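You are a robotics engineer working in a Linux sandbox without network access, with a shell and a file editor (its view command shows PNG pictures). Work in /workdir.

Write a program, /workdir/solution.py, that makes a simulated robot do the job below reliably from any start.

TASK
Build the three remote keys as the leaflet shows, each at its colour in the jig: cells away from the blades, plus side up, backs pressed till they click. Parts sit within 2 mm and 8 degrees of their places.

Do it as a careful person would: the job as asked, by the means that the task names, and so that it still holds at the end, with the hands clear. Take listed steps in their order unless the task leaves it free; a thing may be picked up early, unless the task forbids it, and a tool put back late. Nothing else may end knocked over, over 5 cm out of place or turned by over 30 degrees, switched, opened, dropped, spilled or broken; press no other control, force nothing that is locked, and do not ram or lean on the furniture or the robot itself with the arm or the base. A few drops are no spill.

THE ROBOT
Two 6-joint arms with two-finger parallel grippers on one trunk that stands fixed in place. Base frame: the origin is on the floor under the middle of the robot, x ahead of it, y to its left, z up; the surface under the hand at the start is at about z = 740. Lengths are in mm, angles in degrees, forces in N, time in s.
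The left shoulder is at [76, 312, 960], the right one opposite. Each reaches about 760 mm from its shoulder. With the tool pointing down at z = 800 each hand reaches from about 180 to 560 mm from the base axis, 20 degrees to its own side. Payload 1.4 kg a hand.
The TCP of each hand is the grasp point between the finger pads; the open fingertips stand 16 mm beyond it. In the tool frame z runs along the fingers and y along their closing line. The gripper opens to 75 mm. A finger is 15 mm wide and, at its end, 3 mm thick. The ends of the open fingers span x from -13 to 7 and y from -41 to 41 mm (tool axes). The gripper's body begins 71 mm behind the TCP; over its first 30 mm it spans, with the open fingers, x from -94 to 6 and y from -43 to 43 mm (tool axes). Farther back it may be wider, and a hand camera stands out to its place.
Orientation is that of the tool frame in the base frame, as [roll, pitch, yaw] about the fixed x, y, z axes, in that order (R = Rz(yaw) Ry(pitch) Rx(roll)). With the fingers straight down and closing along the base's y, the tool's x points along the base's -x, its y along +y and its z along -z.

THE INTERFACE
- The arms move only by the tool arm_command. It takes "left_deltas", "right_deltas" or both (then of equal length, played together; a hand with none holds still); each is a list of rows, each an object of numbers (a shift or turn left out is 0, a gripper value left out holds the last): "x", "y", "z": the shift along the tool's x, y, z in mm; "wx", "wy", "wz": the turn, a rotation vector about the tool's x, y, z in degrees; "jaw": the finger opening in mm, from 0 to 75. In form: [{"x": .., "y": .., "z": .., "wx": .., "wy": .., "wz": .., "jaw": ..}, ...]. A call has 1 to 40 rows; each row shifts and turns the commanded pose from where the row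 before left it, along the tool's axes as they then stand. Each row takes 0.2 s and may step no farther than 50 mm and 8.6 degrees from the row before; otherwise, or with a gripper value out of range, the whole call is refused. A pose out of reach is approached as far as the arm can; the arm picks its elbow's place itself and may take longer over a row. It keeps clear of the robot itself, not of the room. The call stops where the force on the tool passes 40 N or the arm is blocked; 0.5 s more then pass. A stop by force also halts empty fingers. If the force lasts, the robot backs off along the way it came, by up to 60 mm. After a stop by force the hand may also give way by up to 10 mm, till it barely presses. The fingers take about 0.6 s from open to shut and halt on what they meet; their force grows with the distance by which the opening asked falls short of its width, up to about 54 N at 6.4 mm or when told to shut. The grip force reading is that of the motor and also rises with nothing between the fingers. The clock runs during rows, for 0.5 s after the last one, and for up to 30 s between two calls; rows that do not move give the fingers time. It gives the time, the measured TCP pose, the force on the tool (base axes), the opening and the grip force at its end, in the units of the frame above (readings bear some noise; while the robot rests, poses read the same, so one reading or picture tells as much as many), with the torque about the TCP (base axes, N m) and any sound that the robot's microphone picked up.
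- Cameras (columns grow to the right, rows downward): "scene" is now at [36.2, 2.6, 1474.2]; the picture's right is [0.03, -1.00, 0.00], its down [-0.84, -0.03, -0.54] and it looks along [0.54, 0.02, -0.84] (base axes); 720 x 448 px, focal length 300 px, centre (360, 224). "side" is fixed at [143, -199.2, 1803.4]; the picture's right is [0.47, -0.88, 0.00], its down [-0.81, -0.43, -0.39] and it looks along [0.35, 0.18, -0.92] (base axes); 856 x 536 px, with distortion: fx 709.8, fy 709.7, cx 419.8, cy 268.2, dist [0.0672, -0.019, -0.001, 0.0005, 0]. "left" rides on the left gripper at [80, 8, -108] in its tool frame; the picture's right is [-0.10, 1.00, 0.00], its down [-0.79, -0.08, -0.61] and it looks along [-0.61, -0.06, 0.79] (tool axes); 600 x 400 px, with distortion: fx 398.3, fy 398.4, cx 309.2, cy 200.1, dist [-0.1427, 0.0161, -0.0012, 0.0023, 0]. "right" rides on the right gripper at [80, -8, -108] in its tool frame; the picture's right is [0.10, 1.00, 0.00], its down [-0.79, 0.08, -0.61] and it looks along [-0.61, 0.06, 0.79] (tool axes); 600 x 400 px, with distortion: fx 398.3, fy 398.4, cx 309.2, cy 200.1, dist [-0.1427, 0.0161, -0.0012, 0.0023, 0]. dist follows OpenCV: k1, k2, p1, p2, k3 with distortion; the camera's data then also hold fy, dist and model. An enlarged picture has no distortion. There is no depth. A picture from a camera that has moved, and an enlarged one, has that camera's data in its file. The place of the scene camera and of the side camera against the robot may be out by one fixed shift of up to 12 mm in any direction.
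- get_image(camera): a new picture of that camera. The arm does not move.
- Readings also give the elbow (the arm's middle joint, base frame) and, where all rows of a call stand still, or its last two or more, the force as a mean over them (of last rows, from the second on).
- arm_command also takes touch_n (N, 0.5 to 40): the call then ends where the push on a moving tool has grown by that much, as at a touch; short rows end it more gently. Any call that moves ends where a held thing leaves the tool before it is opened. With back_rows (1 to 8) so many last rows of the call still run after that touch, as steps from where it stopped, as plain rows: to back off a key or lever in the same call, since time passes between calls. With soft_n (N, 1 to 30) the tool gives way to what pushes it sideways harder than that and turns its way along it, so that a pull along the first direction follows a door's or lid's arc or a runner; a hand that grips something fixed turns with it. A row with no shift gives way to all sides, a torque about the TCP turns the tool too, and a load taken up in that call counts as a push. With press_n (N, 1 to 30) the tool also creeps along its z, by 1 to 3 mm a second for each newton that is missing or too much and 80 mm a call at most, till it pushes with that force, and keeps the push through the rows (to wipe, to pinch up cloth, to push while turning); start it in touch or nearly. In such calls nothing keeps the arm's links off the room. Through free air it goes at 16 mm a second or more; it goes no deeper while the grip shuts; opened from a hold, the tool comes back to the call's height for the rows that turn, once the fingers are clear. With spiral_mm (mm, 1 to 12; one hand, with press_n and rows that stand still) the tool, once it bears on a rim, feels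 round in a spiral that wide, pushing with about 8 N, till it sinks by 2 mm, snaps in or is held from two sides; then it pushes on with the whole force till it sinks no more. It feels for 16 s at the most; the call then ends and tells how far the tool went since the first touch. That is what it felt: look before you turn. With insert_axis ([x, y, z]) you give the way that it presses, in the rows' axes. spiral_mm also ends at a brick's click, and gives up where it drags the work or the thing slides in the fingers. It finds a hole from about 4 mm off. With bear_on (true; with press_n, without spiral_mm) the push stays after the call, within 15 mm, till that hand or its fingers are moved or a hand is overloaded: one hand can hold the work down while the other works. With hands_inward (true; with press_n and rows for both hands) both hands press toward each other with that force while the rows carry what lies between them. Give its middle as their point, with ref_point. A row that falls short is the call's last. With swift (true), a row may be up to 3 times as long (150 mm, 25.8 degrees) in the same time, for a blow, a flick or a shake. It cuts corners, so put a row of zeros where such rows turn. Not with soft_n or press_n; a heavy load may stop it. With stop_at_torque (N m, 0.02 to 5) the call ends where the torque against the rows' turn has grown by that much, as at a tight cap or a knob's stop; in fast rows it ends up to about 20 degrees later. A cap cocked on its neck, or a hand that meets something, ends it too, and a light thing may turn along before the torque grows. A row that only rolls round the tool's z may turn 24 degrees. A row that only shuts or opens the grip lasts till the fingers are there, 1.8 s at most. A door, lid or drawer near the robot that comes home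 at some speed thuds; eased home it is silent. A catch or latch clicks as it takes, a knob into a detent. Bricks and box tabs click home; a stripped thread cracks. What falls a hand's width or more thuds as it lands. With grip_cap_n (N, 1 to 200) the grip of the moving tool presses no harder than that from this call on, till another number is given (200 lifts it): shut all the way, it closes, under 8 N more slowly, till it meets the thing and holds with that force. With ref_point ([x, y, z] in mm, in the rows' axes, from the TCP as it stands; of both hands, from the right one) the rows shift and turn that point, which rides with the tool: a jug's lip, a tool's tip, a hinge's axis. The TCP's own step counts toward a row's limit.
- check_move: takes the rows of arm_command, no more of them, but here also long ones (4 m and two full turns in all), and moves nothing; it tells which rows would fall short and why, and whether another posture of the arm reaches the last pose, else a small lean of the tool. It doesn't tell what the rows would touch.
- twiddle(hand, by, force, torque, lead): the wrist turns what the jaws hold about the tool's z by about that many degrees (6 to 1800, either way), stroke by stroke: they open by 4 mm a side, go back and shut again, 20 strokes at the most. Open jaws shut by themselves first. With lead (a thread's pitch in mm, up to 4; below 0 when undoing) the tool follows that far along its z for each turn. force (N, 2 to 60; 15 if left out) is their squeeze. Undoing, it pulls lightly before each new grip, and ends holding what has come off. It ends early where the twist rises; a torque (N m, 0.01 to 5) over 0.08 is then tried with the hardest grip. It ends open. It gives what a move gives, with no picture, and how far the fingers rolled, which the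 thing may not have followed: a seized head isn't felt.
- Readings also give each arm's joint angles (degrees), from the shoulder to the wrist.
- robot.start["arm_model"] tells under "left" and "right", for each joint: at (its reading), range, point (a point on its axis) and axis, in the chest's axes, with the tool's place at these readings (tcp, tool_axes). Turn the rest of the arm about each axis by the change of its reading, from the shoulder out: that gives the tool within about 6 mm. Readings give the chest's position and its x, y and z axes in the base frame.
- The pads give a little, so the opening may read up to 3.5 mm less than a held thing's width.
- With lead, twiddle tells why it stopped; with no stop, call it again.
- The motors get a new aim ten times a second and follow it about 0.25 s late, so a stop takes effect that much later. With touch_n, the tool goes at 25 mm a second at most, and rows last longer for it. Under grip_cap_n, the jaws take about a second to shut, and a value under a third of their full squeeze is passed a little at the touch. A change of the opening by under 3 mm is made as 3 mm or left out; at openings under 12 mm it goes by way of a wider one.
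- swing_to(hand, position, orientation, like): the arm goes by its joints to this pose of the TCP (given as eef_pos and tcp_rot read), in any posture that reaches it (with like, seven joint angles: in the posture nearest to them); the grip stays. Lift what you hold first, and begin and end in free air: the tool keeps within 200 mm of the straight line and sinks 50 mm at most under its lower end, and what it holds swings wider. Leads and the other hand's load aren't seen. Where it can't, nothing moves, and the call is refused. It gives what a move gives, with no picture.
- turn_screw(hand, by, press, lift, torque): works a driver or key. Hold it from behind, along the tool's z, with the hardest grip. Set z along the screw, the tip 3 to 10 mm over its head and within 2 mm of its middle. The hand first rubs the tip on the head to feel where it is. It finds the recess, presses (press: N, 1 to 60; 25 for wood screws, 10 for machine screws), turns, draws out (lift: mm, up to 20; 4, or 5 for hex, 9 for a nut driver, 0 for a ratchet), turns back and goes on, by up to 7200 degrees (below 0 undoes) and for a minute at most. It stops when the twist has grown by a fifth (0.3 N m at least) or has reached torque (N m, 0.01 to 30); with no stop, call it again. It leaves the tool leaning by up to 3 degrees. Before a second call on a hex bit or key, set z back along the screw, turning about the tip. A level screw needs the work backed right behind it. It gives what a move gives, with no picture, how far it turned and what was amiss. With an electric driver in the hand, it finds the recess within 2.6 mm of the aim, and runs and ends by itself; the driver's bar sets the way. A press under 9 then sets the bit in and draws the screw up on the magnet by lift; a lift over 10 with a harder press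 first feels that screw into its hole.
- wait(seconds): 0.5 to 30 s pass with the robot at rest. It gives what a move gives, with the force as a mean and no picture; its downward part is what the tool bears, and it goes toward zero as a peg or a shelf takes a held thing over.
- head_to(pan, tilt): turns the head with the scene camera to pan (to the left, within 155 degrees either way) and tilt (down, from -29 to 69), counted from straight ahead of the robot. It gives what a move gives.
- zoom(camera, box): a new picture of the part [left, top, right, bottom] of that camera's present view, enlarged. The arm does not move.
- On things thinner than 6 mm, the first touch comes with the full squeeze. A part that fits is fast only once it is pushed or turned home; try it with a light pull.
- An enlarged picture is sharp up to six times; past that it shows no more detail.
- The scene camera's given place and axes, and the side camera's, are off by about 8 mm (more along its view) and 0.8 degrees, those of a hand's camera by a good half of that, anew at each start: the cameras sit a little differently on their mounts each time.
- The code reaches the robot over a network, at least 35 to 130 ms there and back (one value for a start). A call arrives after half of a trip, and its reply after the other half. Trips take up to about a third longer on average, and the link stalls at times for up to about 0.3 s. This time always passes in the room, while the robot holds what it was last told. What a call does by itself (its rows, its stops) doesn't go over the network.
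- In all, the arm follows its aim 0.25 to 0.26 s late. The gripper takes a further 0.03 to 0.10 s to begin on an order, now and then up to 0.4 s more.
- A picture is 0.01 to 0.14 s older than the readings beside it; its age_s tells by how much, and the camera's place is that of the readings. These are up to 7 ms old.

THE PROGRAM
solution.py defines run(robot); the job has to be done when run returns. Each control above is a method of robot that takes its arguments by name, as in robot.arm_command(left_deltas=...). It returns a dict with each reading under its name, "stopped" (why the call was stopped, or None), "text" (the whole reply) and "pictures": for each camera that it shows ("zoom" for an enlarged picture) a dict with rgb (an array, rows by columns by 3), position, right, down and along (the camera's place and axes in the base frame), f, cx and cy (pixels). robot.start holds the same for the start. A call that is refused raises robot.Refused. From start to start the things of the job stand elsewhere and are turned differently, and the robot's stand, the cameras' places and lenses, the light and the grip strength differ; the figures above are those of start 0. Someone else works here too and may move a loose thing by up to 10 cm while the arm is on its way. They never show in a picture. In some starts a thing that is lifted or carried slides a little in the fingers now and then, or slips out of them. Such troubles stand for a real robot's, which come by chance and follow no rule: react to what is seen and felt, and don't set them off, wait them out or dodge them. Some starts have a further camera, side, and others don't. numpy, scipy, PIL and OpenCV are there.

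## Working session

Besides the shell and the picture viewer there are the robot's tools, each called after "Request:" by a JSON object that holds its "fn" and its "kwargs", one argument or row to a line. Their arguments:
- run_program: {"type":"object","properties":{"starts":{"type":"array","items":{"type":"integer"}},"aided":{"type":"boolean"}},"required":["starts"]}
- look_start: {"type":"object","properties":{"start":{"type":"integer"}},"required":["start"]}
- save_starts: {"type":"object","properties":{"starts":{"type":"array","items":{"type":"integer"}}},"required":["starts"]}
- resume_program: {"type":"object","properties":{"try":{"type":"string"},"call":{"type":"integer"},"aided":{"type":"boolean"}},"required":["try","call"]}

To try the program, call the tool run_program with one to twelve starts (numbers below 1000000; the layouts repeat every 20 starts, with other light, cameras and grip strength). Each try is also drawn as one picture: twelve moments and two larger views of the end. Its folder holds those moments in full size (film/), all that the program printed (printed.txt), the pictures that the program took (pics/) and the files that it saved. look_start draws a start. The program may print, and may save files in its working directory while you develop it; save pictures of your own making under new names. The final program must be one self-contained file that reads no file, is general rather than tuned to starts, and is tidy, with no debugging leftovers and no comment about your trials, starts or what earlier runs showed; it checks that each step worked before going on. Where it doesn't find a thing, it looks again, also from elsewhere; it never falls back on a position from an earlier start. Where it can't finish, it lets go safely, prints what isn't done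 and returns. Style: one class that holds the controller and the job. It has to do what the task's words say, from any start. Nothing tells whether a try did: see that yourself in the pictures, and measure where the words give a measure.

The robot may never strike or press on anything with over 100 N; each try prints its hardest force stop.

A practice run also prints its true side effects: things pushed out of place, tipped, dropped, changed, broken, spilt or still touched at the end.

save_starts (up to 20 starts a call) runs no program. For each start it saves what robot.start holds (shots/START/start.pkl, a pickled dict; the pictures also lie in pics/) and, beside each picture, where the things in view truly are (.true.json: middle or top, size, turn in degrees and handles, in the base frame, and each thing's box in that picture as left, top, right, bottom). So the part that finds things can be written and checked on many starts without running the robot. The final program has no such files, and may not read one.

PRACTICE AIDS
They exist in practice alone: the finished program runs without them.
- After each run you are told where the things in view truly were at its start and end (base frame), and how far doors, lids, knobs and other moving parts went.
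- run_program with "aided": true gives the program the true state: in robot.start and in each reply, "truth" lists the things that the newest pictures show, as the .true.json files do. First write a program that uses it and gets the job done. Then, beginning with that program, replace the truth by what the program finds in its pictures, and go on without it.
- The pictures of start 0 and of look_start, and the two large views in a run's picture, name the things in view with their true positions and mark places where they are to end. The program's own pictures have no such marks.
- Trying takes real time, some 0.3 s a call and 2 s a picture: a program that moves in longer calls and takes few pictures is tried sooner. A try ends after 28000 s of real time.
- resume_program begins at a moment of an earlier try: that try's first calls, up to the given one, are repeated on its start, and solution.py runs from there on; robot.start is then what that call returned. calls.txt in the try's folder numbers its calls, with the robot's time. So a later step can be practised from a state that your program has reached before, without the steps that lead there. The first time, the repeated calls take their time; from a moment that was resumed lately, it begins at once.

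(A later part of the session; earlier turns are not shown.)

```bash
cd /workdir && cat src/a_geometry.py src/b_models.py
```

```text
"""Builds three remote keys in their jig: shells, boards, cells, then backs pressed till they click.

Everything is located by fitting edge models of the parts to the pictures. The head camera gives the
layout; the hand cameras give the exact places, the hold on a part, and the error of the arm's own
readings. Units are mm, degrees and N; poses are 4x4 matrices.
"""
from itertools import product
from types import SimpleNamespace

import cv2
import numpy as np
from numpy.linalg import inv, norm
from scipy.spatial import ConvexHull
from scipy.spatial.transform import Rotation

# ---------------------------------------------------------------- poses and the arm

MIRROR = {"right": 1, "left": -1}
JOINT_RANGE = np.array([[-148, 173], [-88, 118], [2, 175], [-88, 88], [2, 178], [-118, 118]])


def frame(x=0.0, y=0.0, z=0.0, roll=0.0, pitch=0.0, yaw=0.0):
    angles = np.radians([roll, pitch, yaw])
    (cr, cp, cy), (sr, sp, sy) = np.cos(angles), np.sin(angles)
    return np.array([[cy * cp, cy * sp * sr - sy * cr, cy * sp * cr + sy * sr, x],
                     [sy * cp, sy * sp * sr + cy * cr, sy * sp * cr - cy * sr, y],
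                     [-sp, cp * sr, cp * cr, z],
                     [0, 0, 0, 1]])


def twist(vector):
    """Pose (or poses) from a shift and a rotation vector."""
    vector = np.asarray(vector, float)
    pose = np.tile(np.eye(4), vector.shape[:-1] + (1, 1))
    pose[..., :3, :3] = Rotation.from_rotvec(vector[..., 3:], degrees=True).as_matrix()
    pose[..., :3, 3] = vector[..., :3]
    return pose


def offset(a, b):
    """Shift and rotation vector that lead from pose a to pose b, in the axes of a."""
    step = inv(a) @ b
    return np.r_[step[:3, 3], Rotation.from_matrix(step[:3, :3]).as_rotvec(degrees=True)]


def apply(pose, points):
    return points @ np.swapaxes(pose[..., :3, :3], -1, -2) + pose[..., None, :3, 3]


def heading(pose):
    return np.degrees(np.arctan2(pose[1, 0] - pose[0, 1], pose[0, 0] + pose[1, 1]))


def slope(pose):
    return np.degrees(np.arccos(np.clip(pose[2, 2], -1, 1)))


def forward(hand, q):
    """Pose of the TCP at the six joint angles q."""
    m = MIRROR[hand]
    return (frame(60, -300 * m, 960, yaw=m * q[0]) @ frame(20, pitch=q[1]) @ frame(z=264, pitch=q[2])
            @ frame(-60, 0, 245, pitch=q[3]) @ frame(z=74, roll=m * q[4])
            @ frame(roll=-90 * m, pitch=q[5]) @ frame(44, 0, 166.3))


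def inverse(hand, pose):
    """Joint angles for a pose of the TCP, or None where it is out of reach."""
    m = MIRROR[hand]
    wrist = (pose @ [-44, 0, -166.3, 1])[:3] - [60, -300 * m, 960]
    swing = np.degrees(np.arctan2(wrist[1], wrist[0]))
    local = frame(yaw=-swing) @ pose
    pitch = np.degrees(np.arctan2(local[0, 2], local[2, 2])) % 360
    side = np.degrees(np.arccos(np.clip(m * local[1, 2], -1, 1)))
    rest = frame(roll=m * side, pitch=pitch).T @ local @ frame(roll=90 * m)
    out = norm(wrist[:2]) - 20 - 74 * np.sin(np.radians(pitch))
    up = wrist[2] - 74 * np.cos(np.radians(pitch))
    upper, lower = 264, np.hypot(60, 245)
    cosine = (out ** 2 + up ** 2 - upper ** 2 - lower ** 2) / (2 * upper * lower)
    if abs(cosine) > 0.997:
        return None
    bend = np.arccos(cosine)
    shoulder = np.degrees(np.arctan2(out, up) - np.arctan2(lower * np.sin(bend), upper + lower * cosine))
    elbow = np.degrees(bend + np.arctan2(60, 245))
    q = np.array([m * swing, shoulder, elbow, pitch - shoulder - elbow, side,
                  np.degrees(np.arctan2(rest[0, 2], rest[0, 0]))])
    return q if np.all((q > JOINT_RANGE[:, 0] + 2) & (q < JOINT_RANGE[:, 1] - 2)) else None


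def jacobian(hand, q):
    """Shift and turn of the tool, in its own axes, for one degree of each joint."""
    pose = forward(hand, q)
    return np.array([offset(pose, forward(hand, q + 0.01 * e)) / 0.01 for e in np.eye(6)]).T


def bearing(hand, place):
    return np.degrees(np.arctan2(place[1] + 300 * MIRROR[hand], place[0] - 60))


def pointing_down(x, y, z, yaw=0.0, tilt=0.0):
    """A tool pose; with a tilt the fingers lean forward, about their closing line."""
    return frame(x, y, z, pitch=180 - tilt, yaw=yaw)


# ---------------------------------------------------------------- shapes
# A part's frame lies in the middle of its underside, with x toward the blade. A shape is a set of
# edge samples (point, tangent, colour step, visibility rule), a set of convex solids, its size (length,
# width, corner radius, height), some spots on its face that show its colour, and a spot to touch it at.

TABLE, TRAY_TOP, JIG_TOP, POST_TOP = 740.0, 746.0, 752.0, 755.0
NEST_PITCH, DOT_X, HOLDER_X, CELL_POST_X, POST_ROWS = 75.0, -52.0, -15.0, 65.8, (-64, 0, 64)
SHELL_FLOOR, SHELL_RIM, BOARD_TOP, HOLDER_RIM, CELL_TOP, BACK_LIP, BACK_TOP = 3.0, 8.0, 3.4, 7.0, 3.2, 1.8, 9.0
LEFT_POSTS = ((-54, 53.4, 21.4, 0), (CELL_POST_X, 11.7, 11.7, 5.85))  # x, length, width, corner radius
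RIGHT_POSTS = ((-45, 46, 14, 0), (45, 53.4, 21.4, 0))
COLOURS = ("red", "white", "blue")
TINT = {"red": (1, -0.5, -0.5), "blue": (-0.7, -0.3, 1), "white": (1, 1, 1), "green": (-0.4, 1, -0.6),
        "gold": (0.9, 0.3, -0.6), "black": (-0.3, -1, -0.3), "holder": (0.6, -1, 0.4),
        "jig": (1, -0.2, -0.2), "tray": (0.3, -1, -1)}
ALWAYS, FAR_SIDE, NEAR_SIDE = 0, -1, 1


def edge(point, tangent, tint, rule=ALWAYS, either=False):
    """One sample. Its tint grows toward the left of the tangent, or either way."""
    return np.r_[point, tangent / norm(tangent), TINT[tint] / norm(TINT[tint]), rule, either]


def outline(length, width, radius, z, tint, at=(0, 0), rule=ALWAYS, hole=False, either=False, step=3.5):
    """Samples round a level rectangle with rounded corners."""
    samples = []
    for k, (a, b) in enumerate(((length, width), (width, length)) * 2):
        side = frame(*at, z, yaw=90 * k)
        straight, bends = int((b - 2 * radius) / step), int(np.ceil(1.57 * radius / step))
        spots = [frame(a / 2, (b - 2 * radius) * ((i + 0.5) / straight - 0.5)) for i in range(straight)]
        spots += [frame(a / 2 - radius, b / 2 - radius, yaw=90 * (i + 0.5) / bends) @ frame(radius)
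                  for i in range(bends)]
        for spot in spots:
            spot = side @ spot
            samples.append(edge(spot[:3, 3], spot[:3, 1] * (-1 if hole else 1), tint, rule, either))
    return samples


def circle(radius, z, tint, **options):
    return outline(2 * radius, 2 * radius, radius, z, tint, **{"step": 2.5, **options})


def prism(length, width, radius, bottom, top, at=(0, 0), yaw=0.0):
    """The ten bounding planes of an upright block with rounded corners."""
    angle = np.radians(np.arange(0, 360, 45))
    c, s = np.cos(angle), np.sin(angle)
    reach = (length / 2 - radius) * abs(c) + (width / 2 - radius) * abs(s) + radius
    planes = np.r_[np.c_[c, s, 0 * c, -reach], [[0, 0, 1, -top], [0, 0, -1, bottom]]]
    return planes @ inv(frame(*at, yaw=yaw))


def shape(edges, solids, size=None, face=(), touch=None):
    return SimpleNamespace(edges=np.array(edges), solids=np.array(solids), size=size,
                           face=[spot[:3] for spot in face], touch=touch)


def plate(length, width, thickness, tint, x=0.0):
    edges = outline(length, width, 0, -0.5, tint, (x, 0), FAR_SIDE, step=9)
    for a in (1, -1):
        for b in (1, -1):
            edges += circle(3.5, 1.1, "white", at=(x + a * (length / 2 - 6.4), b * (width / 2 - 6.4)), step=3)
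    return edges, [prism(length, width, 0, -thickness, -0.5, (x, 0))]


def jig_shape(colours):
    edges, solids = plate(141, 235, JIG_TOP - TABLE, "jig", 7)
    for y, colour in zip((NEST_PITCH, 0, -NEST_PITCH), colours):
        edges += circle(8, 0, colour or "white", at=(DOT_X, y), either=not colour)
        bars = [(15.4, 3.8, a * 26.3, b * 22.1) for a in (1, -1) for b in (1, -1)]
        bars += [(3.8, 15.2, 37.1, 16.3), (3.8, 15.2, 37.1, -16.3), (3.8, 47.9, -37.1, 0)]
        for length, width, a, b in bars:
            edges += outline(length, width, 0, 3.1, "white", (a, y + b), step=5)
            solids.append(prism(length, width, 0, 0, 3.1, (a, y + b)))
    return shape(edges, solids)


def tray_shape(posts):
    edges, solids = plate(189, 189, TRAY_TOP - TABLE, "tray")
    solids += [prism(length, width, radius, 0, POST_TOP - TRAY_TOP, (x, y))
               for x, length, width, radius in posts for y in POST_ROWS]
    return shape(edges, solids)


def shell_shape(colour):
    edges = (outline(68.2, 38.2, 7.4, SHELL_RIM, colour, rule=FAR_SIDE)
             + outline(68.2, 38.2, 7.4, 0.9, colour, rule=NEAR_SIDE)
             + outline(68.2, 38.2, 7.4, SHELL_RIM, "white", rule=NEAR_SIDE)
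             + outline(61.9, 31.9, 4.3, SHELL_RIM, "white", hole=True)
             + outline(38.3, 8.2, 0, 5.2, "white", (54.9, 0), either=True, step=9))
    for x in (-16, 0, 16):
        edges += outline(10.5, 18.5, 0, SHELL_FLOOR, colour, (x, 0), hole=True, step=5)
    solids = [prism(68, 38, 7.4, 0.9, SHELL_FLOOR - 0.2), prism(40, 8, 0, 3, 5.2, (54, 0))]
    for sign in (1, -1):
        solids += [prism(58, 3, 0, 1, SHELL_RIM, (0, 17.5 * sign)), prism(3, 28, 0, 1, SHELL_RIM, (32.5 * sign, 0))]
    return shape(edges, solids, (68, 38, 7.4, SHELL_RIM), outline(65, 35, 6, SHELL_RIM, colour), (8, 0, SHELL_FLOOR))


def board_shape():
    at = (HOLDER_X, 0)
    edges = (outline(60.6, 30.6, 4.4, BOARD_TOP, "green", rule=FAR_SIDE, step=4.5)
             + outline(60.6, 30.6, 4.4, 2.2, "green", rule=NEAR_SIDE, step=4.5)
             + outline(12, 10.9, 5.45, BOARD_TOP, "gold", (-14, 0), step=2)
             + outline(9, 3.2, 0, 4.7, "white", (9.2, 9.5), step=1.5)
             + outline(1.8, 21.7, 0, BOARD_TOP, "gold", (26, 0), step=1.8)
             + outline(10, 10, 0, 4.6, "holder", (16, 0), FAR_SIDE)
             + outline(10, 10, 0, BOARD_TOP, "holder", (16, 0), NEAR_SIDE))
    for radius, hole in ((12.4, False), (10.5, True)):
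        edges += circle(radius, HOLDER_RIM, "holder", at=at, rule=FAR_SIDE, hole=hole, step=7)
        edges += circle(radius, BOARD_TOP, "holder", at=at, rule=NEAR_SIDE, hole=hole, step=7)
    solids = [prism(60.6, 30.6, 4.4, 2.2, BOARD_TOP)]
    for yaw in range(0, 360, 45):
        solids.append(prism(1.9, 8, 0, 2.2, HOLDER_RIM, (frame(*at, yaw=yaw) @ frame(11.4))[:2, 3], yaw))
    face = outline(21, 26, 0, BOARD_TOP, "green", (13, 0))
    return shape(edges, solids, (60.6, 30.6, 4.4, HOLDER_RIM), face, (2, 0, BOARD_TOP))


def cell_shape(radius, dim=False):
    """A cell mirrors its surroundings: it is bright, but under the hand it may be dim."""
    edges = circle(radius, CELL_TOP, "white", step=1.6, either=dim)
    if dim:
        edges += circle(10, 0.2, "white", rule=NEAR_SIDE, either=True)
    face = circle(7, CELL_TOP, "white") + circle(3.5, CELL_TOP, "white")
    return shape(edges, [prism(19, 19, 9.5, 0, CELL_TOP)], (20, 20, 10, CELL_TOP), face, (0, 0, CELL_TOP))


def blade_shape():
    edges = outline(38.3, 8.2, 0, 5.2, "white", (54.9, 0), either=True, step=2)
    return shape(edges, [prism(68, 38, 7.4, 0.9, SHELL_RIM)])


def back_shape(colour):
    edges = (outline(68.2, 38.15, 7.4, BACK_TOP - 1, colour, rule=FAR_SIDE)
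             + outline(68.2, 38.15, 7.4, BACK_LIP, colour, rule=NEAR_SIDE)
             + outline(68.2, 38.15, 7.4, BACK_TOP - 1, "white", rule=NEAR_SIDE))
    face = outline(50, 20, 0, BACK_TOP, colour)
    solids = [prism(68, 38, 7.4, BACK_LIP, BACK_TOP - 1)]
    return shape(edges, solids, (68, 38, 7.4, BACK_TOP), face, (0, 0, BACK_TOP))


def key_shape(colour):
    """A shell with its back on."""
    top = SHELL_RIM - BACK_LIP + BACK_TOP
    edges = (outline(68.2, 38.15, 7.4, top - 1, colour, rule=FAR_SIDE)
             + outline(68.2, 38.2, 7.4, 0.9, colour, rule=NEAR_SIDE)
             + outline(38.3, 8.2, 0, 5.2, "white", (54.9, 0), either=True, step=6))
    solids = [prism(68, 38, 7.4, 0.9, top - 1), prism(40, 8, 0, 3, 5.2, (54, 0))]
    return shape(edges, solids, (68, 38, 7.4, top), outline(50, 20, 0, top, colour), (0, 0, top))


def hull(corners):
    """The bounding planes of some points, repeated to a common number."""
    return np.resize(np.unique(ConvexHull(corners).equations.round(6), axis=0), (10, 4))


FINGER_OUTLINE = np.array([[-30.3, 0.87, -12], [-17.35, 0, 2], [-5.2, 0.05, 16], [5.2, 0.1, 16],
                           [5.8, 2.7, 16.2], [5.9, 7.53, -11.4], [6.3, 19.25, -40]])
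FINGER_SECTIONS = ((16, -5.2, 2.7), (-11.4, -30, 7.6), (-66, -72, 31))  # z, rear x, thickness
FINGER_ROOM = ((16, -5, 2.7), (9, -12, 4), (0, -20, 5.5), (-10, -33, 8), (-24, -46, 13), (-40, -62, 19))
HAND_ROOM = ((97, -95, 28), (110, -115, 28), (-96, -60, 84))  # x, z and half width of the camera's and the body's edges


def gripper_shape(opening):
    """Both fingers and the gripper's body, in the tool's frame."""
    edges, solids = [], [prism(104, 150, 0, -101, -61, (-42, 0))]
    for sign in (1, -1):
        for piece in (FINGER_SECTIONS[:2], FINGER_SECTIONS[1:]):
            solids.append(hull([(x, sign * (opening / 2 + y), z) for z, rear, thickness in piece
                                for x in (5.8, rear) for y in (0, thickness)]))
        line = (FINGER_OUTLINE + [0, opening / 2, 0]) * [1, sign, 1]
        for a, b in zip(line, line[1:]):
            edges += [edge(a + t * (b - a), (a - b) * sign, "black") for t in np.linspace(0.2, 0.8, 5)]
    return shape(edges, solids)


def depth_inside(thing, points):
    """How deep each point lies in the thing's solids; below 0 it is outside by about that much."""
    local = np.c_[apply(inv(thing.pose), points), np.ones(len(points))]
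    return -(thing.shape.solids @ local.T).max(1).min(0)


BLADE = blade_shape()
PLUS_UP, DIM_PLUS_UP = cell_shape(10), cell_shape(10, dim=True)
MINUS_UP, DIM_MINUS_UP = cell_shape(9.6), cell_shape(9.6, dim=True)


def dim_shape(part):
    return DIM_PLUS_UP if part.shape is PLUS_UP else DIM_MINUS_UP if part.shape is MINUS_UP else part.shape
```

```bash
cd /workdir && cat src/c_vision.py
```

```text
# ---------------------------------------------------------------- fitting shapes to pictures

def camera_pose(picture):
    u, _, v = np.linalg.svd(np.array([picture["right"], picture["down"], picture["along"]]).T)
    pose = frame(*picture["position"])
    pose[:3, :3] = u @ v
    return pose


def make_view(picture, camera, gains):
    image = cv2.GaussianBlur(np.asarray(picture["rgb"], np.float32), (0, 0), 0.7) * np.float32(gains)
    return SimpleNamespace(image=image, camera=camera, gradients={}, dist=picture.get("dist"),
                           focal=np.float32([picture["f"], picture.get("fy", picture["f"])]),
                           centre=np.float32([picture["cx"], picture["cy"]]) - 0.5,
                           size=np.array(image.shape[1::-1]))


def project(view, points):
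    """Pixels of points that are given in the camera's frame."""
    flat = np.clip(points[..., :2] / np.maximum(points[..., 2:], 1), -1.3, 1.3)
    if view.dist is not None:
        k1, k2, p1, p2, k3 = view.dist
        x, y = flat[..., 0], flat[..., 1]
        r = x * x + y * y
        radial = 1 + r * (k1 + r * (k2 + r * k3))
        flat = np.stack([x * radial + 2 * p1 * x * y + p2 * (r + 2 * x * x),
                         y * radial + 2 * p2 * x * y + p1 * (r + 2 * y * y)], -1)
    return flat * view.focal + view.centre


def project_edges(view, pose, edges):
    """Pixels and outward normals of the samples, at a pose (or poses) in the camera's frame."""
    pixels = project(view, apply(pose, edges[:, :3]))
    along = project(view, apply(pose, edges[:, :3] + edges[:, 3:6])) - pixels
    along /= np.sqrt(along[..., :1] ** 2 + along[..., 1:] ** 2) + 1e-6
    return pixels, np.stack([-along[..., 1], along[..., 0]], -1)


def sample(view, pixels):
    pixels = pixels.astype(np.float32)
    return cv2.remap(view.image, pixels[..., 0], pixels[..., 1], cv2.INTER_LINEAR, borderMode=cv2.BORDER_REPLICATE)


def facing(edges, eye):
    """Which samples their rule lets be seen from the eye (or eyes), given in the shape's frame."""
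    ray = eye[..., None, :] - edges[:, :3]
    cosine = (ray[..., 0] * edges[:, 4] - ray[..., 1] * edges[:, 3]) / norm(ray, axis=-1)
    return (edges[:, 9] == ALWAYS) | (edges[:, 9] * (cosine - 0.05) > 0.05)


def openness(view, pose):
    """Cosine of the angle between a pose's z and the line to the camera."""
    ray = view.camera[:3, 3] - pose[..., :3, 3]
    return (ray * pose[..., :3, 2]).sum(-1) / norm(ray, axis=-1)


def hides(thing, eye, points, margin):
    """Which points the thing, grown by the margin, hides from the eye."""
    back = inv(thing.pose)
    a = (thing.shape.solids @ (back @ np.r_[eye, 1]) - margin)[..., None].astype(np.float32)
    b = (thing.shape.solids @ np.c_[apply(back, points), np.ones(len(points))].T - margin).astype(np.float32)
    t = a / np.where(a == b, np.float32(1e-6), a - b)
    enter, leave = np.where(a >= b, t, 0).max(1), np.where(a < b, t, 1).min(1)
    return (np.maximum(enter, 0) < np.minimum(leave, 1)).any(0)


def seen_edges(view, thing, others):
    """The samples of a thing that should show in the view."""
    eye, edges = view.camera[:3, 3], thing.shape.edges
    pixels = project(view, apply(inv(view.camera) @ thing.pose, edges[:, :3]))
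    edges = edges[facing(edges, (inv(thing.pose) @ view.camera)[:3, 3])
                  & np.all((pixels > 3) & (pixels < view.size - 4), 1)]
    for other in others:
        if len(edges) and other is not thing:
            edges = edges[~hides(other, eye, apply(thing.pose, edges[:, :3]), 0.1)]
    return edges[~hides(thing, eye, apply(thing.pose, edges[:, :3]), -0.7)]


def colours_at(view, pose, points, others):
    """The colours of those points of a thing that are in sight."""
    points = apply(pose, np.array(points, float))
    for other in others:
        points = points[~hides(other, view.camera[:3, 3], points, 0.1)] if len(points) else points
    pixels = project(view, apply(inv(view.camera), points))
    pixels = pixels[np.all((pixels > 0) & (pixels < view.size - 1), 1)]
    return sample(view, pixels[None])[0] if len(pixels) else np.zeros((0, 3))


def has_colour(view, part, others):
    """Whether most of the part's face shows its colour. White is any grey; a steep cell mirrors any colour."""
    red, green, blue = colours_at(view, part.pose, part.shape.face, others).T + 4
    hits = {"red": red > 1.4 * green, "blue": (blue > 1.35 * red) & (blue > 1.15 * green),
            "green": (green > 1.12 * red) & (green > 1.05 * blue),
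            "white": np.max([red, green, blue], 0) < 1.25 * np.min([red, green, blue], 0)}[part.tint]
    return hits.sum() >= 0.55 * len(hits) or (part.kind == "cell" and slope(part.pose) > 25)


def stands_out(view, part, others):
    """Whether a white part or a cell is brighter than what is round it, unlike a patch of some grey thing."""
    ring = np.array(outline(*np.add(part.shape.size[:3], [10, 10, 5]), 3, "white"))[:, :3]
    face = colours_at(view, part.pose, part.shape.face, others).mean(1)
    ring = colours_at(view, part.pose, ring, []).mean(1)
    return min(len(face), len(ring)) > 3 and np.percentile(face, 65) > 1.12 * np.percentile(ring, 65)


def ink(view, cell):
    """How strongly thin dark strokes stand out on the cell's face."""
    x, y = np.meshgrid(*[np.arange(-10, 10, 0.1)] * 2)
    face = sample(view, project(view, apply(inv(view.camera) @ cell.pose, np.stack([x, y, 0 * x + CELL_TOP], -1))))
    face = np.where(np.hypot(x, y) < 8, cv2.GaussianBlur(face.mean(2), (0, 0), 2), 0)
    plain = cv2.morphologyEx(face, cv2.MORPH_CLOSE, cv2.getStructuringElement(cv2.MORPH_ELLIPSE, (21, 21)))
    return np.percentile(((plain - face) / (plain + 20))[np.hypot(x, y) < 7], 95)


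def edge_gaps(view, pixels, normals, edges, reach):
    """Way in pixels from each sample to the picture's best edge along its normal, and that edge's step."""
    ways = np.arange(-reach - 1, reach + 1.01, 0.5)
    line = pixels[:, None] + ways[:, None] * normals[:, None]
    along = (normals[:, ::-1] * [1, -1])[:, None]
    colours = np.mean([sample(view, line + k * along) for k in (-1.5, 0, 1.5)], 0)
    changes, ways = colours[:, :-2] - colours[:, 2:], ways[1:-1]
    steps = np.where(edges[:, 10:] > 0, norm(changes, axis=2) - 1, (changes * edges[:, None, 6:9]).sum(2))
    before, peak, after = steps[:, :-2], steps[:, 1:-1], steps[:, 2:]
    merit = np.where((peak >= before) & (peak >= after), np.sqrt(np.maximum(peak - 2, 0)), 0)
    merit *= np.exp(-0.7 * (ways[1:-1] / reach) ** 2)
    best = np.arange(len(pixels)), merit.argmax(1)
    bend = np.minimum(before[best] - 2 * peak[best] + after[best], -1e-6)
    gaps = ways[1:-1][best[1]] + 0.25 * np.clip((before[best] - after[best]) / bend, -1, 1)
    return gaps, np.where(merit[best] > 0, peak[best], 0)


def agreement(view, thing, others, tolerance=0.8):
    """Share of the thing's samples that lie on an edge of the picture, and how many are in sight."""
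    edges = seen_edges(view, thing, others)
    if len(edges) < 10:
        return 0.0, len(edges)
    gaps, steps = edge_gaps(view, *project_edges(view, inv(view.camera) @ thing.pose, edges), edges, 2)
    return float(np.mean(np.minimum(steps / 4, 1) / (1 + (gaps / tolerance) ** 4))), len(edges)


def refine(view, things, spreads, others, anchor=None, camera_spread=None, reaches=(6, 4, 3, 2, 2)):
    """Moves the things, and the camera about the anchor pose, onto the picture's edges.

    A spread is a square root of the covariance that is allowed. Returns the information that the
    picture gave about the anchor.
    """
    anchor = view.camera if anchor is None else anchor
    mount = inv(anchor) @ view.camera
    roots = [np.zeros((6, 6)) if camera_spread is None else camera_spread] + [np.diag(s) for s in spreads]
    starts, state = [thing.pose for thing in things], np.zeros((len(roots), 6))

    def rates(slopes, points, pose):
        local = slopes @ pose[:3, :3]
        return np.c_[local, np.radians(np.cross(apply(inv(pose), points), local))]

    for turn, reach in enumerate(reaches):
        if turn in (0, 2):
            seen = [seen_edges(view, thing, others) for thing in things]
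        rows, gaps, trust = [np.zeros((0, state.size))], [[]], [[]]
        for i, (thing, edges) in enumerate(zip(things, seen), 1):
            if len(edges):
                pose = inv(view.camera) @ thing.pose
                points, (pixels, normals) = apply(pose, edges[:, :3]), project_edges(view, pose, edges)
                slopes = np.stack([((project(view, points + 0.1 * e) - pixels) * normals).sum(1) / 0.1
                                   for e in np.eye(3)], 1)
                block = np.zeros((len(edges), state.size))
                block[:, :6] = -rates(slopes, points, inv(mount)) @ roots[0]
                block[:, 6 * i:6 * i + 6] = rates(slopes, points, pose) @ roots[i]
                gap, step = edge_gaps(view, pixels, normals, edges, reach)
                rows.append(block)
                gaps.append(gap)
                trust.append(np.minimum(step / 10, 1))
        rows, gaps, trust = np.concatenate(rows), np.concatenate(gaps), np.concatenate(trust)
        change = np.zeros(state.size)
        for scale in (0.6 * reach, 0.35 * reach, 0.2 * reach):
            weighted = rows.T * (trust / (1 + ((gaps - rows @ change) / scale) ** 2))
            normal = weighted @ rows + np.eye(state.size)
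            change = np.linalg.solve(normal, weighted @ gaps - state.ravel())
        state += change.reshape(-1, 6)
        view.camera = anchor @ twist(roots[0] @ state[0]) @ mount
        for thing, start, root, value in zip(things, starts, roots[1:], state[1:]):
            thing.pose = start @ twist(root @ value)
    unit = np.linalg.pinv(roots[0])
    return unit.T @ (inv(inv(normal)[:6, :6]) - np.eye(6)) @ unit


def is_gone(view, part, things):
    """Whether the part's place is in sight, and the part is not there."""
    trial, others = SimpleNamespace(**vars(part)), [thing for thing in things if thing is not part]
    refine(view, [trial], [FLAT], others)
    share, count = agreement(view, trial, others)
    return count > 10 + 0.08 * len(part.shape.edges) and (share < 0.4 or not has_colour(view, trial, others))


def blade_vote(view, shell, others):
    """Above 0 where the picture shows the blade at the shell's front end, below 0 where at its rear end."""
    ends = [agreement(view, SimpleNamespace(shape=BLADE, pose=shell.pose @ frame(yaw=yaw)), others, 1.5)
            for yaw in (0, 180)]
    return np.subtract(*[(share - 0.5) * count * (share > 0) for share, count in ends])


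def gradient_map(view, level):
    """Colour gradients of the picture, made smaller by the given factor."""
    if level not in view.gradients:
        image = cv2.resize(view.image, None, fx=1 / level, fy=1 / level, interpolation=cv2.INTER_AREA)
        image = cv2.GaussianBlur(image, (0, 0), 1.0)
        pair = np.stack([cv2.Sobel(image, -1, 1, 0), cv2.Sobel(image, -1, 0, 1)], 2) / 8
        view.gradients[level] = np.pad(pair, ((1, 1), (1, 1), (0, 0), (0, 0)))
    return view.gradients[level]


def best_guesses(view, edges, poses, level, count, samples=60):
    """Indices of the few different poses (in the camera's frame) at which the edges match best."""
    edges = edges[np.unique(np.linspace(0, len(edges) - 1, samples).astype(int))].astype(np.float32)
    gradients, scores = gradient_map(view, level), []
    for batch in np.array_split(poses.astype(np.float32), len(poses) // 1000 + 1):
        pixels, normals = project_edges(view, batch, edges)
        cells = np.clip((pixels + 0.5) / level + 1, 0, np.array(gradients.shape[1::-1]) - 1).astype(int)
        rise = np.einsum("nmdc,mc->nmd", gradients[cells[..., 1], cells[..., 0]], edges[:, 6:9])
        match = -(rise * normals).sum(2) / np.sqrt((rise ** 2).sum(2) + 4)
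        match = np.where(edges[:, 10] > 0, abs(match), np.maximum(match, -0.5)) ** 3
        shown = facing(edges, inv(batch)[:, :3, 3])
        scores.append((match * shown).sum(1) / np.maximum(shown.sum(1), 1))
    order = np.argsort(-np.concatenate(scores))[:40 * count]
    pixels, chosen = project(view, apply(poses[order], edges[:, :3])), []
    for i in range(len(order)):
        if len(chosen) < count and all(abs(pixels[i] - pixels[k]).max() > 2 * level for k in chosen):
            chosen.append(i)
    return order[chosen]


def match(view, thing, others, poses, spread, level, count=5, merit=None):
    """Puts the thing at the best fit that begins at one of the poses, and returns its agreement."""
    results = []
    for i in best_guesses(view, thing.shape.edges, inv(view.camera) @ poses, level, count):
        thing.pose = poses[i]
        refine(view, [thing], [spread], others, reaches=(3 * level, 2 * level, level + 2, 3, 2, 2))
        share = agreement(view, thing, others)[0]
        results.append((share + (merit(thing) if merit else 0), share, thing.pose))
    _, share, thing.pose = max(results, key=lambda result: result[0])
    return share


def blobs(view, tint, size, count, region, z):
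    """Places in a region, at height z, where a patch of about that size stands out most by the tint."""
    x, y = np.meshgrid(np.arange(240, 840, 2.0), np.arange(-720, 620, 2.0))
    points = np.stack([x, y, 0 * x + z], -1)
    pixels = project(view, apply(inv(view.camera), points))
    inside = (np.all((pixels > 0) & (pixels < view.size - 1), -1) & region(points)).astype(np.float32)
    values = sample(view, pixels) @ np.float32(TINT[tint] / norm(TINT[tint]))

    def mean(width):
        return cv2.GaussianBlur(values * inside, (0, 0), width) / (cv2.GaussianBlur(inside, (0, 0), width) + 1e-6)

    contrast = (mean(size / 6) - mean(size / 2.5)) * inside
    peaks = (contrast == cv2.dilate(contrast, np.ones((9, 9)))) & (contrast > 2)
    return points[peaks][np.argsort(-contrast[peaks])[:count]]
```

```bash
cd /workdir && cat src/d_see.py
```

```text
# ---------------------------------------------------------------- the controller and the job

FIXED = np.zeros(6)
FLAT = np.array([2, 2, 0.05, 0.05, 0.05, 3])
FREE = np.array([4, 4, 4, 10, 10, 8])
LEANING = np.array([0.7, 0.7, 0.3, 2, 2, 0.01])
SEEN = np.array([2, 2, 0.8, 2, 2, 3])
SEATED = np.array([0.8, 0.8, 0, 0, 0, 1.2])
ASKEW = np.array([2.5, 2.5, 1.2, 6, 6, 3])
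HELD = np.array([1, 1, 1, 3, 3, 3])
GOOD_MATCH = 0.6
TIP = np.array([0, 0, 16, 1])
BIAS_SIZES = np.r_[0.7, 1, 1, 2, 2, 2,  # zero points of the joints
                   12, 12, 3, 0.3, 0.3, 1,  # the head camera's idea of the room
                   3, 3, 3, 2, 2, 2,  # the wrist
                   1, 1, 1, 0.4, 0.4, 0.4,  # play, which changes as the arm moves
                   1, 1, 1]  # sag of the three pitching joints
JOINT_STIFFNESS = np.array([80, 80, 80, 10, 10, 10])  # N m / rad
JOINT_LAG = np.array([[-0.28, -1.4, -0.3, -0.65, -0.48, -0.38],  # by how much a joint stops short, either way
                      [0.3, 0.75, 0.5, 0.34, 0.5, 0.33]])
JOINT_STEP = np.array([0.06, 0.5, 0.3, 0.25, 0.4, 0.3])  # the least that a joint slips
JOINT_PLAY = np.array([0.11, 0.03, 0.01, 0.03, 0.06, 0.03])  # half of the backlash
JOINT_FLEX = np.array([0.04, 0.05, 0.03, 0.03, 0.05, 0.01])  # share of the motor's lead by which a link yields
CARRY_HEIGHT = 795.0
PATIENCE = 8  # how often a step may fail
ORDER = ("shell", "board", "cell", "back")
TURNING_TILTS = (-29, 47)  # of the hand, as it takes and leaves a cell that it turns over
MOUTH = 3.0  # height over its seat at which a part meets the rim
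LEEWAY = {"shell": 1.8, "board": 1.4, "cell": 2.0}  # how far off its seat's middle a part may be seen
RELEASE_GAPS = {"shell": 12, "board": 2, "cell": 3, "back": 12}
GRIPS = {  # x, top, depth and width of what is gripped, the turns of the hand, and whether the part can be fitted so
    "shell": [(3, SHELL_RIM, 5.0, 38, (0, 180), True), (46, 5.2, 3.5, 8.2, (0, 180), False)],
    "board": [(HOLDER_X, HOLDER_RIM, 2.9, 24.8, (*range(54, 127, 9), *range(234, 307, 9)), True),
              (HOLDER_X, HOLDER_RIM, 2.9, 24.8, (*range(-40, 41, 20), *range(140, 221, 20)), False)],
    "cell": [(0, CELL_TOP, 3.0, 20, range(0, 360, 10), True)],
    "back": [(0, BACK_TOP - 1, 4.5, 38, (0, 180), True), (0, BACK_TOP - 1, 4.5, 68, (90, 270), True)]}


def above(tool, height=CARRY_HEIGHT):
    """The pose drawn up and back till the fingertips are at that height."""
    way = [0, 0, 0.4] - tool[:3, 2]
    return frame(*way * max(height - (tool @ TIP)[2], 0) / way[2]) @ tool


def top_of(part):
    return (part.pose @ [0, 0, part.shape.size[3], 1])[:3]


def rim_of(part, z=0.0):
    return np.array(outline(*part.shape.size[:3], z, "white"))[:, :3]


class Trouble(Exception):
    pass


class KeyBuilder:
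    def __init__(self, robot):
        self.robot, self.reading = robot, robot.start
        self.rng = np.random.default_rng(0)
        self.head = self.jig = None
        self.fixtures, self.nests, self.phantoms, self.misses, self.clicked = [], {}, [], [], False
        self.built, self.closed = {colour: {} for colour in COLOURS}, set()
        self.gains = dict.fromkeys(("scene", *MIRROR), 1.0)
        self.parts = [SimpleNamespace(kind=kind, tint=tint, shape=form, pose=None, spread=FREE, last=None)
                      for kind, tint, form in [("shell", c, shell_shape(c)) for c in COLOURS]
                      + [("board", "green", board_shape())] * 3 + [("back", c, back_shape(c)) for c in COLOURS]
                      + [("cell", "white", PLUS_UP)] * 3]
        self.arms = {hand: self.new_arm(hand) for hand in MIRROR}

    # ------------------------------------------------------------ finding things

    def things(self):
        return self.fixtures + [part for part in self.parts if part.pose is not None]

    def head_view(self):
        """The whole work top, put together from eight enlarged pictures of the head camera."""
        whole = self.robot.get_image(camera="scene")["pictures"]["scene"]
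        height, width = whole["rgb"].shape[:2]
        w, h = np.array([width, height]) * whole["f"] / 1800
        rows = []
        for j in (-1, 0):
            rows.append([])
            for i in (-2, -1, 0, 1):
                left, top = whole["cx"] + i * w, whole["cy"] + j * h
                box = [float(side) for side in (left, top, left + w, top + h)]
                tile = self.robot.zoom(camera="scene", box=box)["pictures"]["zoom"]
                k = 1800 / tile["f"]
                warp = np.array([[k, 0, -i * width - k * tile["cx"]], [0, k, -j * height - k * tile["cy"]]])
                rows[-1].append(cv2.warpAffine(np.float32(tile["rgb"]), warp, (width, height),
                                               borderMode=cv2.BORDER_REPLICATE))
        picture = {"rgb": np.vstack([np.hstack(row) for row in rows]), "f": 1800, "cx": 2 * width, "cy": height}
        return make_view(picture, camera_pose(tile) if self.head is None else self.head, self.gains["scene"])

    def find_fixture(self, view, form, centre, spans):
        """Searches for a fixture round a pose, within one span of x, y and yaw after the other."""
        best, found = 0.5, None
        for x, y, yaw in spans:
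            if best < 0.75:
                fixture, span = SimpleNamespace(shape=form, pose=None, spread=FIXED), np.array([x, y, 0, 0, 0, yaw])
                poses = centre @ twist(self.rng.uniform(-span, span, (180 * x, 6)))
                poses = poses[best_guesses(view, form.edges[:100], inv(view.camera) @ poses, 12, 8)]
                poses = np.resize(poses, (4000, 4, 4)) @ twist(self.rng.normal(size=(4000, 6)) * [5, 5, 0, 0, 0, 2])
                share = match(view, fixture, [], poses, np.array([10, 10, 12, 1, 1, 4]), 5, 4)
                if share > best:
                    best, found = share, fixture
        return found

    def find_fixtures(self, view):
        """Finds the jig and the trays, reads the nests' colours, and trues the head camera up on them."""
        jig = self.find_fixture(view, jig_shape([None] * 3), frame(520, 0, JIG_TOP), [(160, 260, 16)] * 3)
        if jig is None:
            return False
        self.fixtures = [jig] + [self.find_fixture(view, tray_shape(posts), jig.pose @ frame(25, y, TRAY_TOP - JIG_TOP),
                                                   [(15, 15, 2), (60, 60, 8), (160, 120, 16)])
                                 for posts, y in ((LEFT_POSTS, 245), (RIGHT_POSTS, -245))]
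        if None in self.fixtures:
            return False
        corners = np.array([[x, y, 0] for x in (-80, 80) for y in (-80, 80)])
        ground = np.vstack([apply(f.pose, corners + [0, 0, TABLE - z])
                            for f, z in zip(self.fixtures, (JIG_TOP, TRAY_TOP, TRAY_TOP))])
        centre = ground.mean(0)
        rise = np.degrees(np.linalg.lstsq((ground - centre)[:, :2], (ground - centre)[:, 2], rcond=None)[0])
        level = frame(*centre[:2], TABLE, roll=-rise[1], pitch=rise[0]) @ frame(*-centre)
        view.camera = level @ view.camera
        for fixture, z in zip(self.fixtures, (JIG_TOP, TRAY_TOP, TRAY_TOP)):
            fixture.pose = frame(*(level @ fixture.pose)[:2, 3], z, yaw=heading(fixture.pose))
        self.jig = jig
        self.balance("scene", view, [])
        rows = (NEST_PITCH, 0, -NEST_PITCH)
        dots = apply(inv(view.camera) @ self.jig.pose, np.array([[DOT_X, y, 0] for y in rows]))
        blueness = sample(view, project(view, dots)[None])[0] @ [-1, 0, 1]
        colours = [COLOURS[rank] for rank in np.argsort(np.argsort(blueness))]
        self.jig.shape = jig_shape(colours)
        refine(view, self.fixtures, [FLAT * [1, 1, 0, 0, 0, 1]] * 3, self.fixtures,
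               camera_spread=np.diag([5, 5, 5, 0.5, 0.5, 0.1]))
        self.head = view.camera
        self.nests = {colour: self.jig.pose @ frame(y=y) for colour, y in zip(colours, rows)}
        return True

    def balance(self, camera, view, others):
        """Sets a camera's gains so that the jig looks a middle grey."""
        spots = [(x, y, 0) for x in range(-40, 70, 15) for y in range(-100, 101, 20)]
        grey = np.median(colours_at(view, self.jig.pose, spots, others), 0)
        gains = np.clip(130, 0.8 * grey.mean(), 1.4 * grey.mean()) / grey
        view.image, view.gradients = view.image * gains, {}
        self.gains[camera] = self.gains[camera] * gains

    def ground(self, x, y):
        """Height of the table, or of the fixture on it, at a place."""
        for z in (POST_TOP, JIG_TOP, TRAY_TOP):
            if any(depth_inside(fixture, np.array([[x, y, z - 1]]))[0] > 0 for fixture in self.fixtures):
                return z
        return TABLE

    def lay_flat(self, view, part, others, share):
        """Takes the part as lying flat on the table or a fixture if the picture agrees with that."""
        eye, top, yaw = view.camera[:3, 3], top_of(part), heading(part.pose)
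        best, part.spread = share - 0.08, FREE
        for level in (POST_TOP, JIG_TOP, TRAY_TOP, TABLE):
            z = level - (6 if (part.kind, level) == ("back", POST_TOP) else 0)
            x, y, _ = eye + (top - eye) * (z + part.shape.size[3] - eye[2]) / (top[2] - eye[2])
            spot = np.array([[x, y, level + 2.5]])
            if self.ground(x, y) == level and all(depth_inside(other, spot)[0] < 0 for other in others):
                for form in (PLUS_UP, MINUS_UP) if part.kind == "cell" else (part.shape,):
                    flat = SimpleNamespace(shape=form, pose=frame(x, y, z, yaw=yaw))
                    refine(view, [flat], [FLAT], others, reaches=(3, 2, 2))
                    flat_share = agreement(view, flat, others)[0]
                    if flat_share > best + 0.1 * (part.spread is FLAT):
                        best, part.shape, part.pose, part.spread = flat_share, form, flat.pose, FLAT
                if part.spread is FLAT:
                    return best
        return share

    def guesses(self, view, part, centre, shift, n):
        """Poses in which the part might lie, with its top near the centre."""
        lean = self.rng.uniform(0, 1, n) ** 2 * (80 if part.kind == "cell" else 25)
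        way = self.rng.uniform(0, 2 * np.pi, n)
        tops = centre + self.rng.normal(size=(n, 3)) * [shift, shift, 0]
        turns = np.outer(self.rng.uniform(-180, 180, n), np.eye(6)[5])
        poses = twist(np.c_[tops, lean * np.cos(way), lean * np.sin(way), 0 * way]) @ twist(turns)
        return poses[openness(view, poses) > 0.25] @ frame(z=-part.shape.size[3])

    def lean_on_post(self, view, cell, others, post):
        """Fits a cell that has slid off the post and leans against it."""
        poses = np.array([post @ frame(yaw=yaw) @ frame(5.85 + 9 / np.tan(np.radians(lean)), pitch=lean) @ frame(-10)
                          for yaw in range(0, 360, 6) for lean in range(27, 66, 3)])
        cell.spread = LEANING
        return match(view, cell, others, poses[openness(view, poses) > 0.15], LEANING, 2, 4)

    def suspicion(self, part):
        """By how much less a match counts: far from the work, or where an earlier one came to nothing."""
        top = top_of(part)
        gap = min(z - self.ground(x, y) for x, y, z in apply(part.pose, rim_of(part)[::4]))
        x, y, _, _ = inv(self.jig.pose) @ [*top, 1]
        if abs(y) > 540 or x > 290 or gap > 25 or top[2] < self.ground(*top[:2]) - 7:
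            return 1
        remote = x > 200 or abs(y) > 470 or (part.last is not None and norm(top - part.last) > 130)
        return 0.1 * (remote + sum(kind == part.kind and norm(top - spot) < 5 for kind, spot in self.phantoms))

    def find(self, view, part, others, reach=np.inf):
        """Searches the view for the part, first where it was last, and puts it at the best match if that is good."""
        small, eye = part.kind == "cell", view.camera[:3, 3]
        others = [other for other in others if other is not part]
        rivals = [other for other in self.parts if other is not part and other.pose is not None
                  and other.tint == part.tint]

        def covered(point, things):
            return any(hides(thing, eye, [2 * point - eye], 1)[0] for thing in things)

        def mistaken(top):
            """Whether the match is really that of a known part of the same colour."""
            return covered(top, [rival for rival in rivals if top_of(rival)[2] > top[2] - 3 + 6 * small
                                 if rival.kind != part.kind]) or any(
                rival.kind == part.kind and norm((top_of(rival) - top)[:2]) < 12 for rival in rivals)

        def on_jig(points):
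            return np.all(abs(apply(inv(self.jig.pose), points) - [7, 0, 0]) < [68, 115, 50], -1)

        spots = [] if part.last is None else [(part.last, None)]
        if small:
            posts = [self.fixtures[1].pose @ frame(CELL_POST_X, y) for y in POST_ROWS]
            spots += [(post[:3, 3], post) for post in posts]
        count = 36 if small else 12 if part.tint == "white" else 6
        for region, z in ((lambda points: ~on_jig(points), POST_TOP), (on_jig, JIG_TOP + part.shape.size[3] + 5)):
            found = blobs(view, part.tint, 20 if small else 50, count, region, z)
            spots += [(spot, None) for spot in found if on_jig(spot[None])[0] or not covered(spot, rivals)]
        spots += [((nest @ [HOLDER_X * small, 0, SHELL_RIM, 1])[:3], None) for nest in self.nests.values()]
        best = 0
        for centre, post in spots:
            if best > 0.85 + 0.05 * small or (part.last is not None and norm(centre - part.last) > reach):
                continue
            trial = SimpleNamespace(**vars(part))
            if post is None:
                level = int(np.clip(view.focal[0] / norm(centre - eye) * (1 if small else 2), 2, 5))
                poses = self.guesses(view, part, centre, 2.5 if small else 4, 1500 if small else 5000)
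                share = match(view, trial, others, poses, FREE, level, 3, lambda thing: -slope(thing.pose) / 500)
                if part.kind in ("shell", "board") and share > 0.3:
                    share = match(view, trial, others, trial.pose @ [frame(), frame(yaw=180)], FREE, 2, 2,
                                  lambda thing: part.kind == "shell" and blade_vote(view, thing, others) / 200)
                share = self.lay_flat(view, trial, others, share) if share > 0.5 - 0.15 * small else 0
                steep = min(slope(trial.pose), 90 if part.last is None else 25)
                share -= (0.15 + steep / 200) * (small and trial.spread is FREE)
            else:
                share = self.lean_on_post(view, trial, others, post) * 0.9
            share -= self.suspicion(trial)
            if (share > max(best, GOOD_MATCH - 0.15 * (post is not None)) and not mistaken(top_of(trial))
                    and agreement(view, trial, others)[1] > 0.25 * len(part.shape.edges)
                    and has_colour(view, trial, others)
                    and (part.tint != "white" or post is not None or stands_out(view, trial, others))):
                best, part.shape, part.pose, part.spread = share, trial.shape, trial.pose, trial.spread
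        return best

    def track(self, view, part, close=False):
        """Fits the part where it was last seen, or searches round there. Tells whether it was found.

        Close to the fingers their shadow spoils the picture, and the earlier pose counts for more.
        A steep part that is seen edge-on keeps its pose.
        """
        others = [other for other in view.others if other is not part]
        ways = [(dim_shape(part), part.spread / 12, 0.4), (part.shape, part.spread, 0.4),
                (dim_shape(part), part.spread, 0.55)]
        for form, spread, least in ways[not close:2 + (part.kind == "cell")]:
            trial = SimpleNamespace(**{**vars(part), "shape": form})
            refine(view, [trial], [spread], others)
            share = agreement(view, trial, others)[0]
            stayed = norm(offset(part.pose, trial.pose)) < 1.5
            if share > (least if stayed else 0.65) and (spread is not part.spread or has_colour(view, trial, others)):
                part.pose = trial.pose
                if part.spread is FREE:
                    self.lay_flat(view, part, others, share)
                if part.kind == "shell" and blade_vote(view, part, others) < -12:
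                    part.pose = part.pose @ frame(yaw=180)
                break
        else:
            if slope(part.pose) < 25 or openness(view, part.pose) > 0.3:
                self.lose(part)
                self.find(view, part, others, 30)
        part.spread = FLAT if part.spread is FLAT else SEEN
        return part.pose is not None

    def lose(self, part):
        """Forgets where a part is; a key that had it must be built anew from there."""
        part.last, part.pose = top_of(part), None
        for key in self.built.values():
            if key.get(part.kind) is part:
                for kind in ORDER[ORDER.index(part.kind):]:
                    key.pop(kind, None)

    def follow(self, view, key):
        """Keeps up with the parts of a key, which shift within their play."""
        shift = np.eye(4)
        for part in key.values():
            others = [other for other in view.others if other is not part]
            old, part.pose = part.pose, shift @ part.pose
            best = max(agreement(view, part, others)[0], 0.55)
            for start in (part.pose, old):
                trial = SimpleNamespace(shape=part.shape, pose=start)
                refine(view, [trial], [SEATED], others)
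                share, count = agreement(view, trial, others)
                if count > 30 and share > best:
                    best, part.pose = share, trial.pose
            shift = part.pose @ inv(old)

    def survey(self):
        """Checks on all parts with the head camera, both arms being out of its way."""
        for arm in self.arms.values():
            self.park(arm)
        view = self.head_view()
        if self.jig is None and not self.find_fixtures(view):
            raise Trouble("the jig and the trays are not in sight")
        for parts in (self.loose_parts(), [part for key in self.built.values() for part in key.values()]):
            for part in sorted(parts, key=lambda part: -ORDER.index(part.kind)):
                if part.pose is not None and is_gone(view, part, self.things()):
                    self.lose(part)
            for part in parts:
                if part.pose is None:
                    self.find(view, part, self.things())
```

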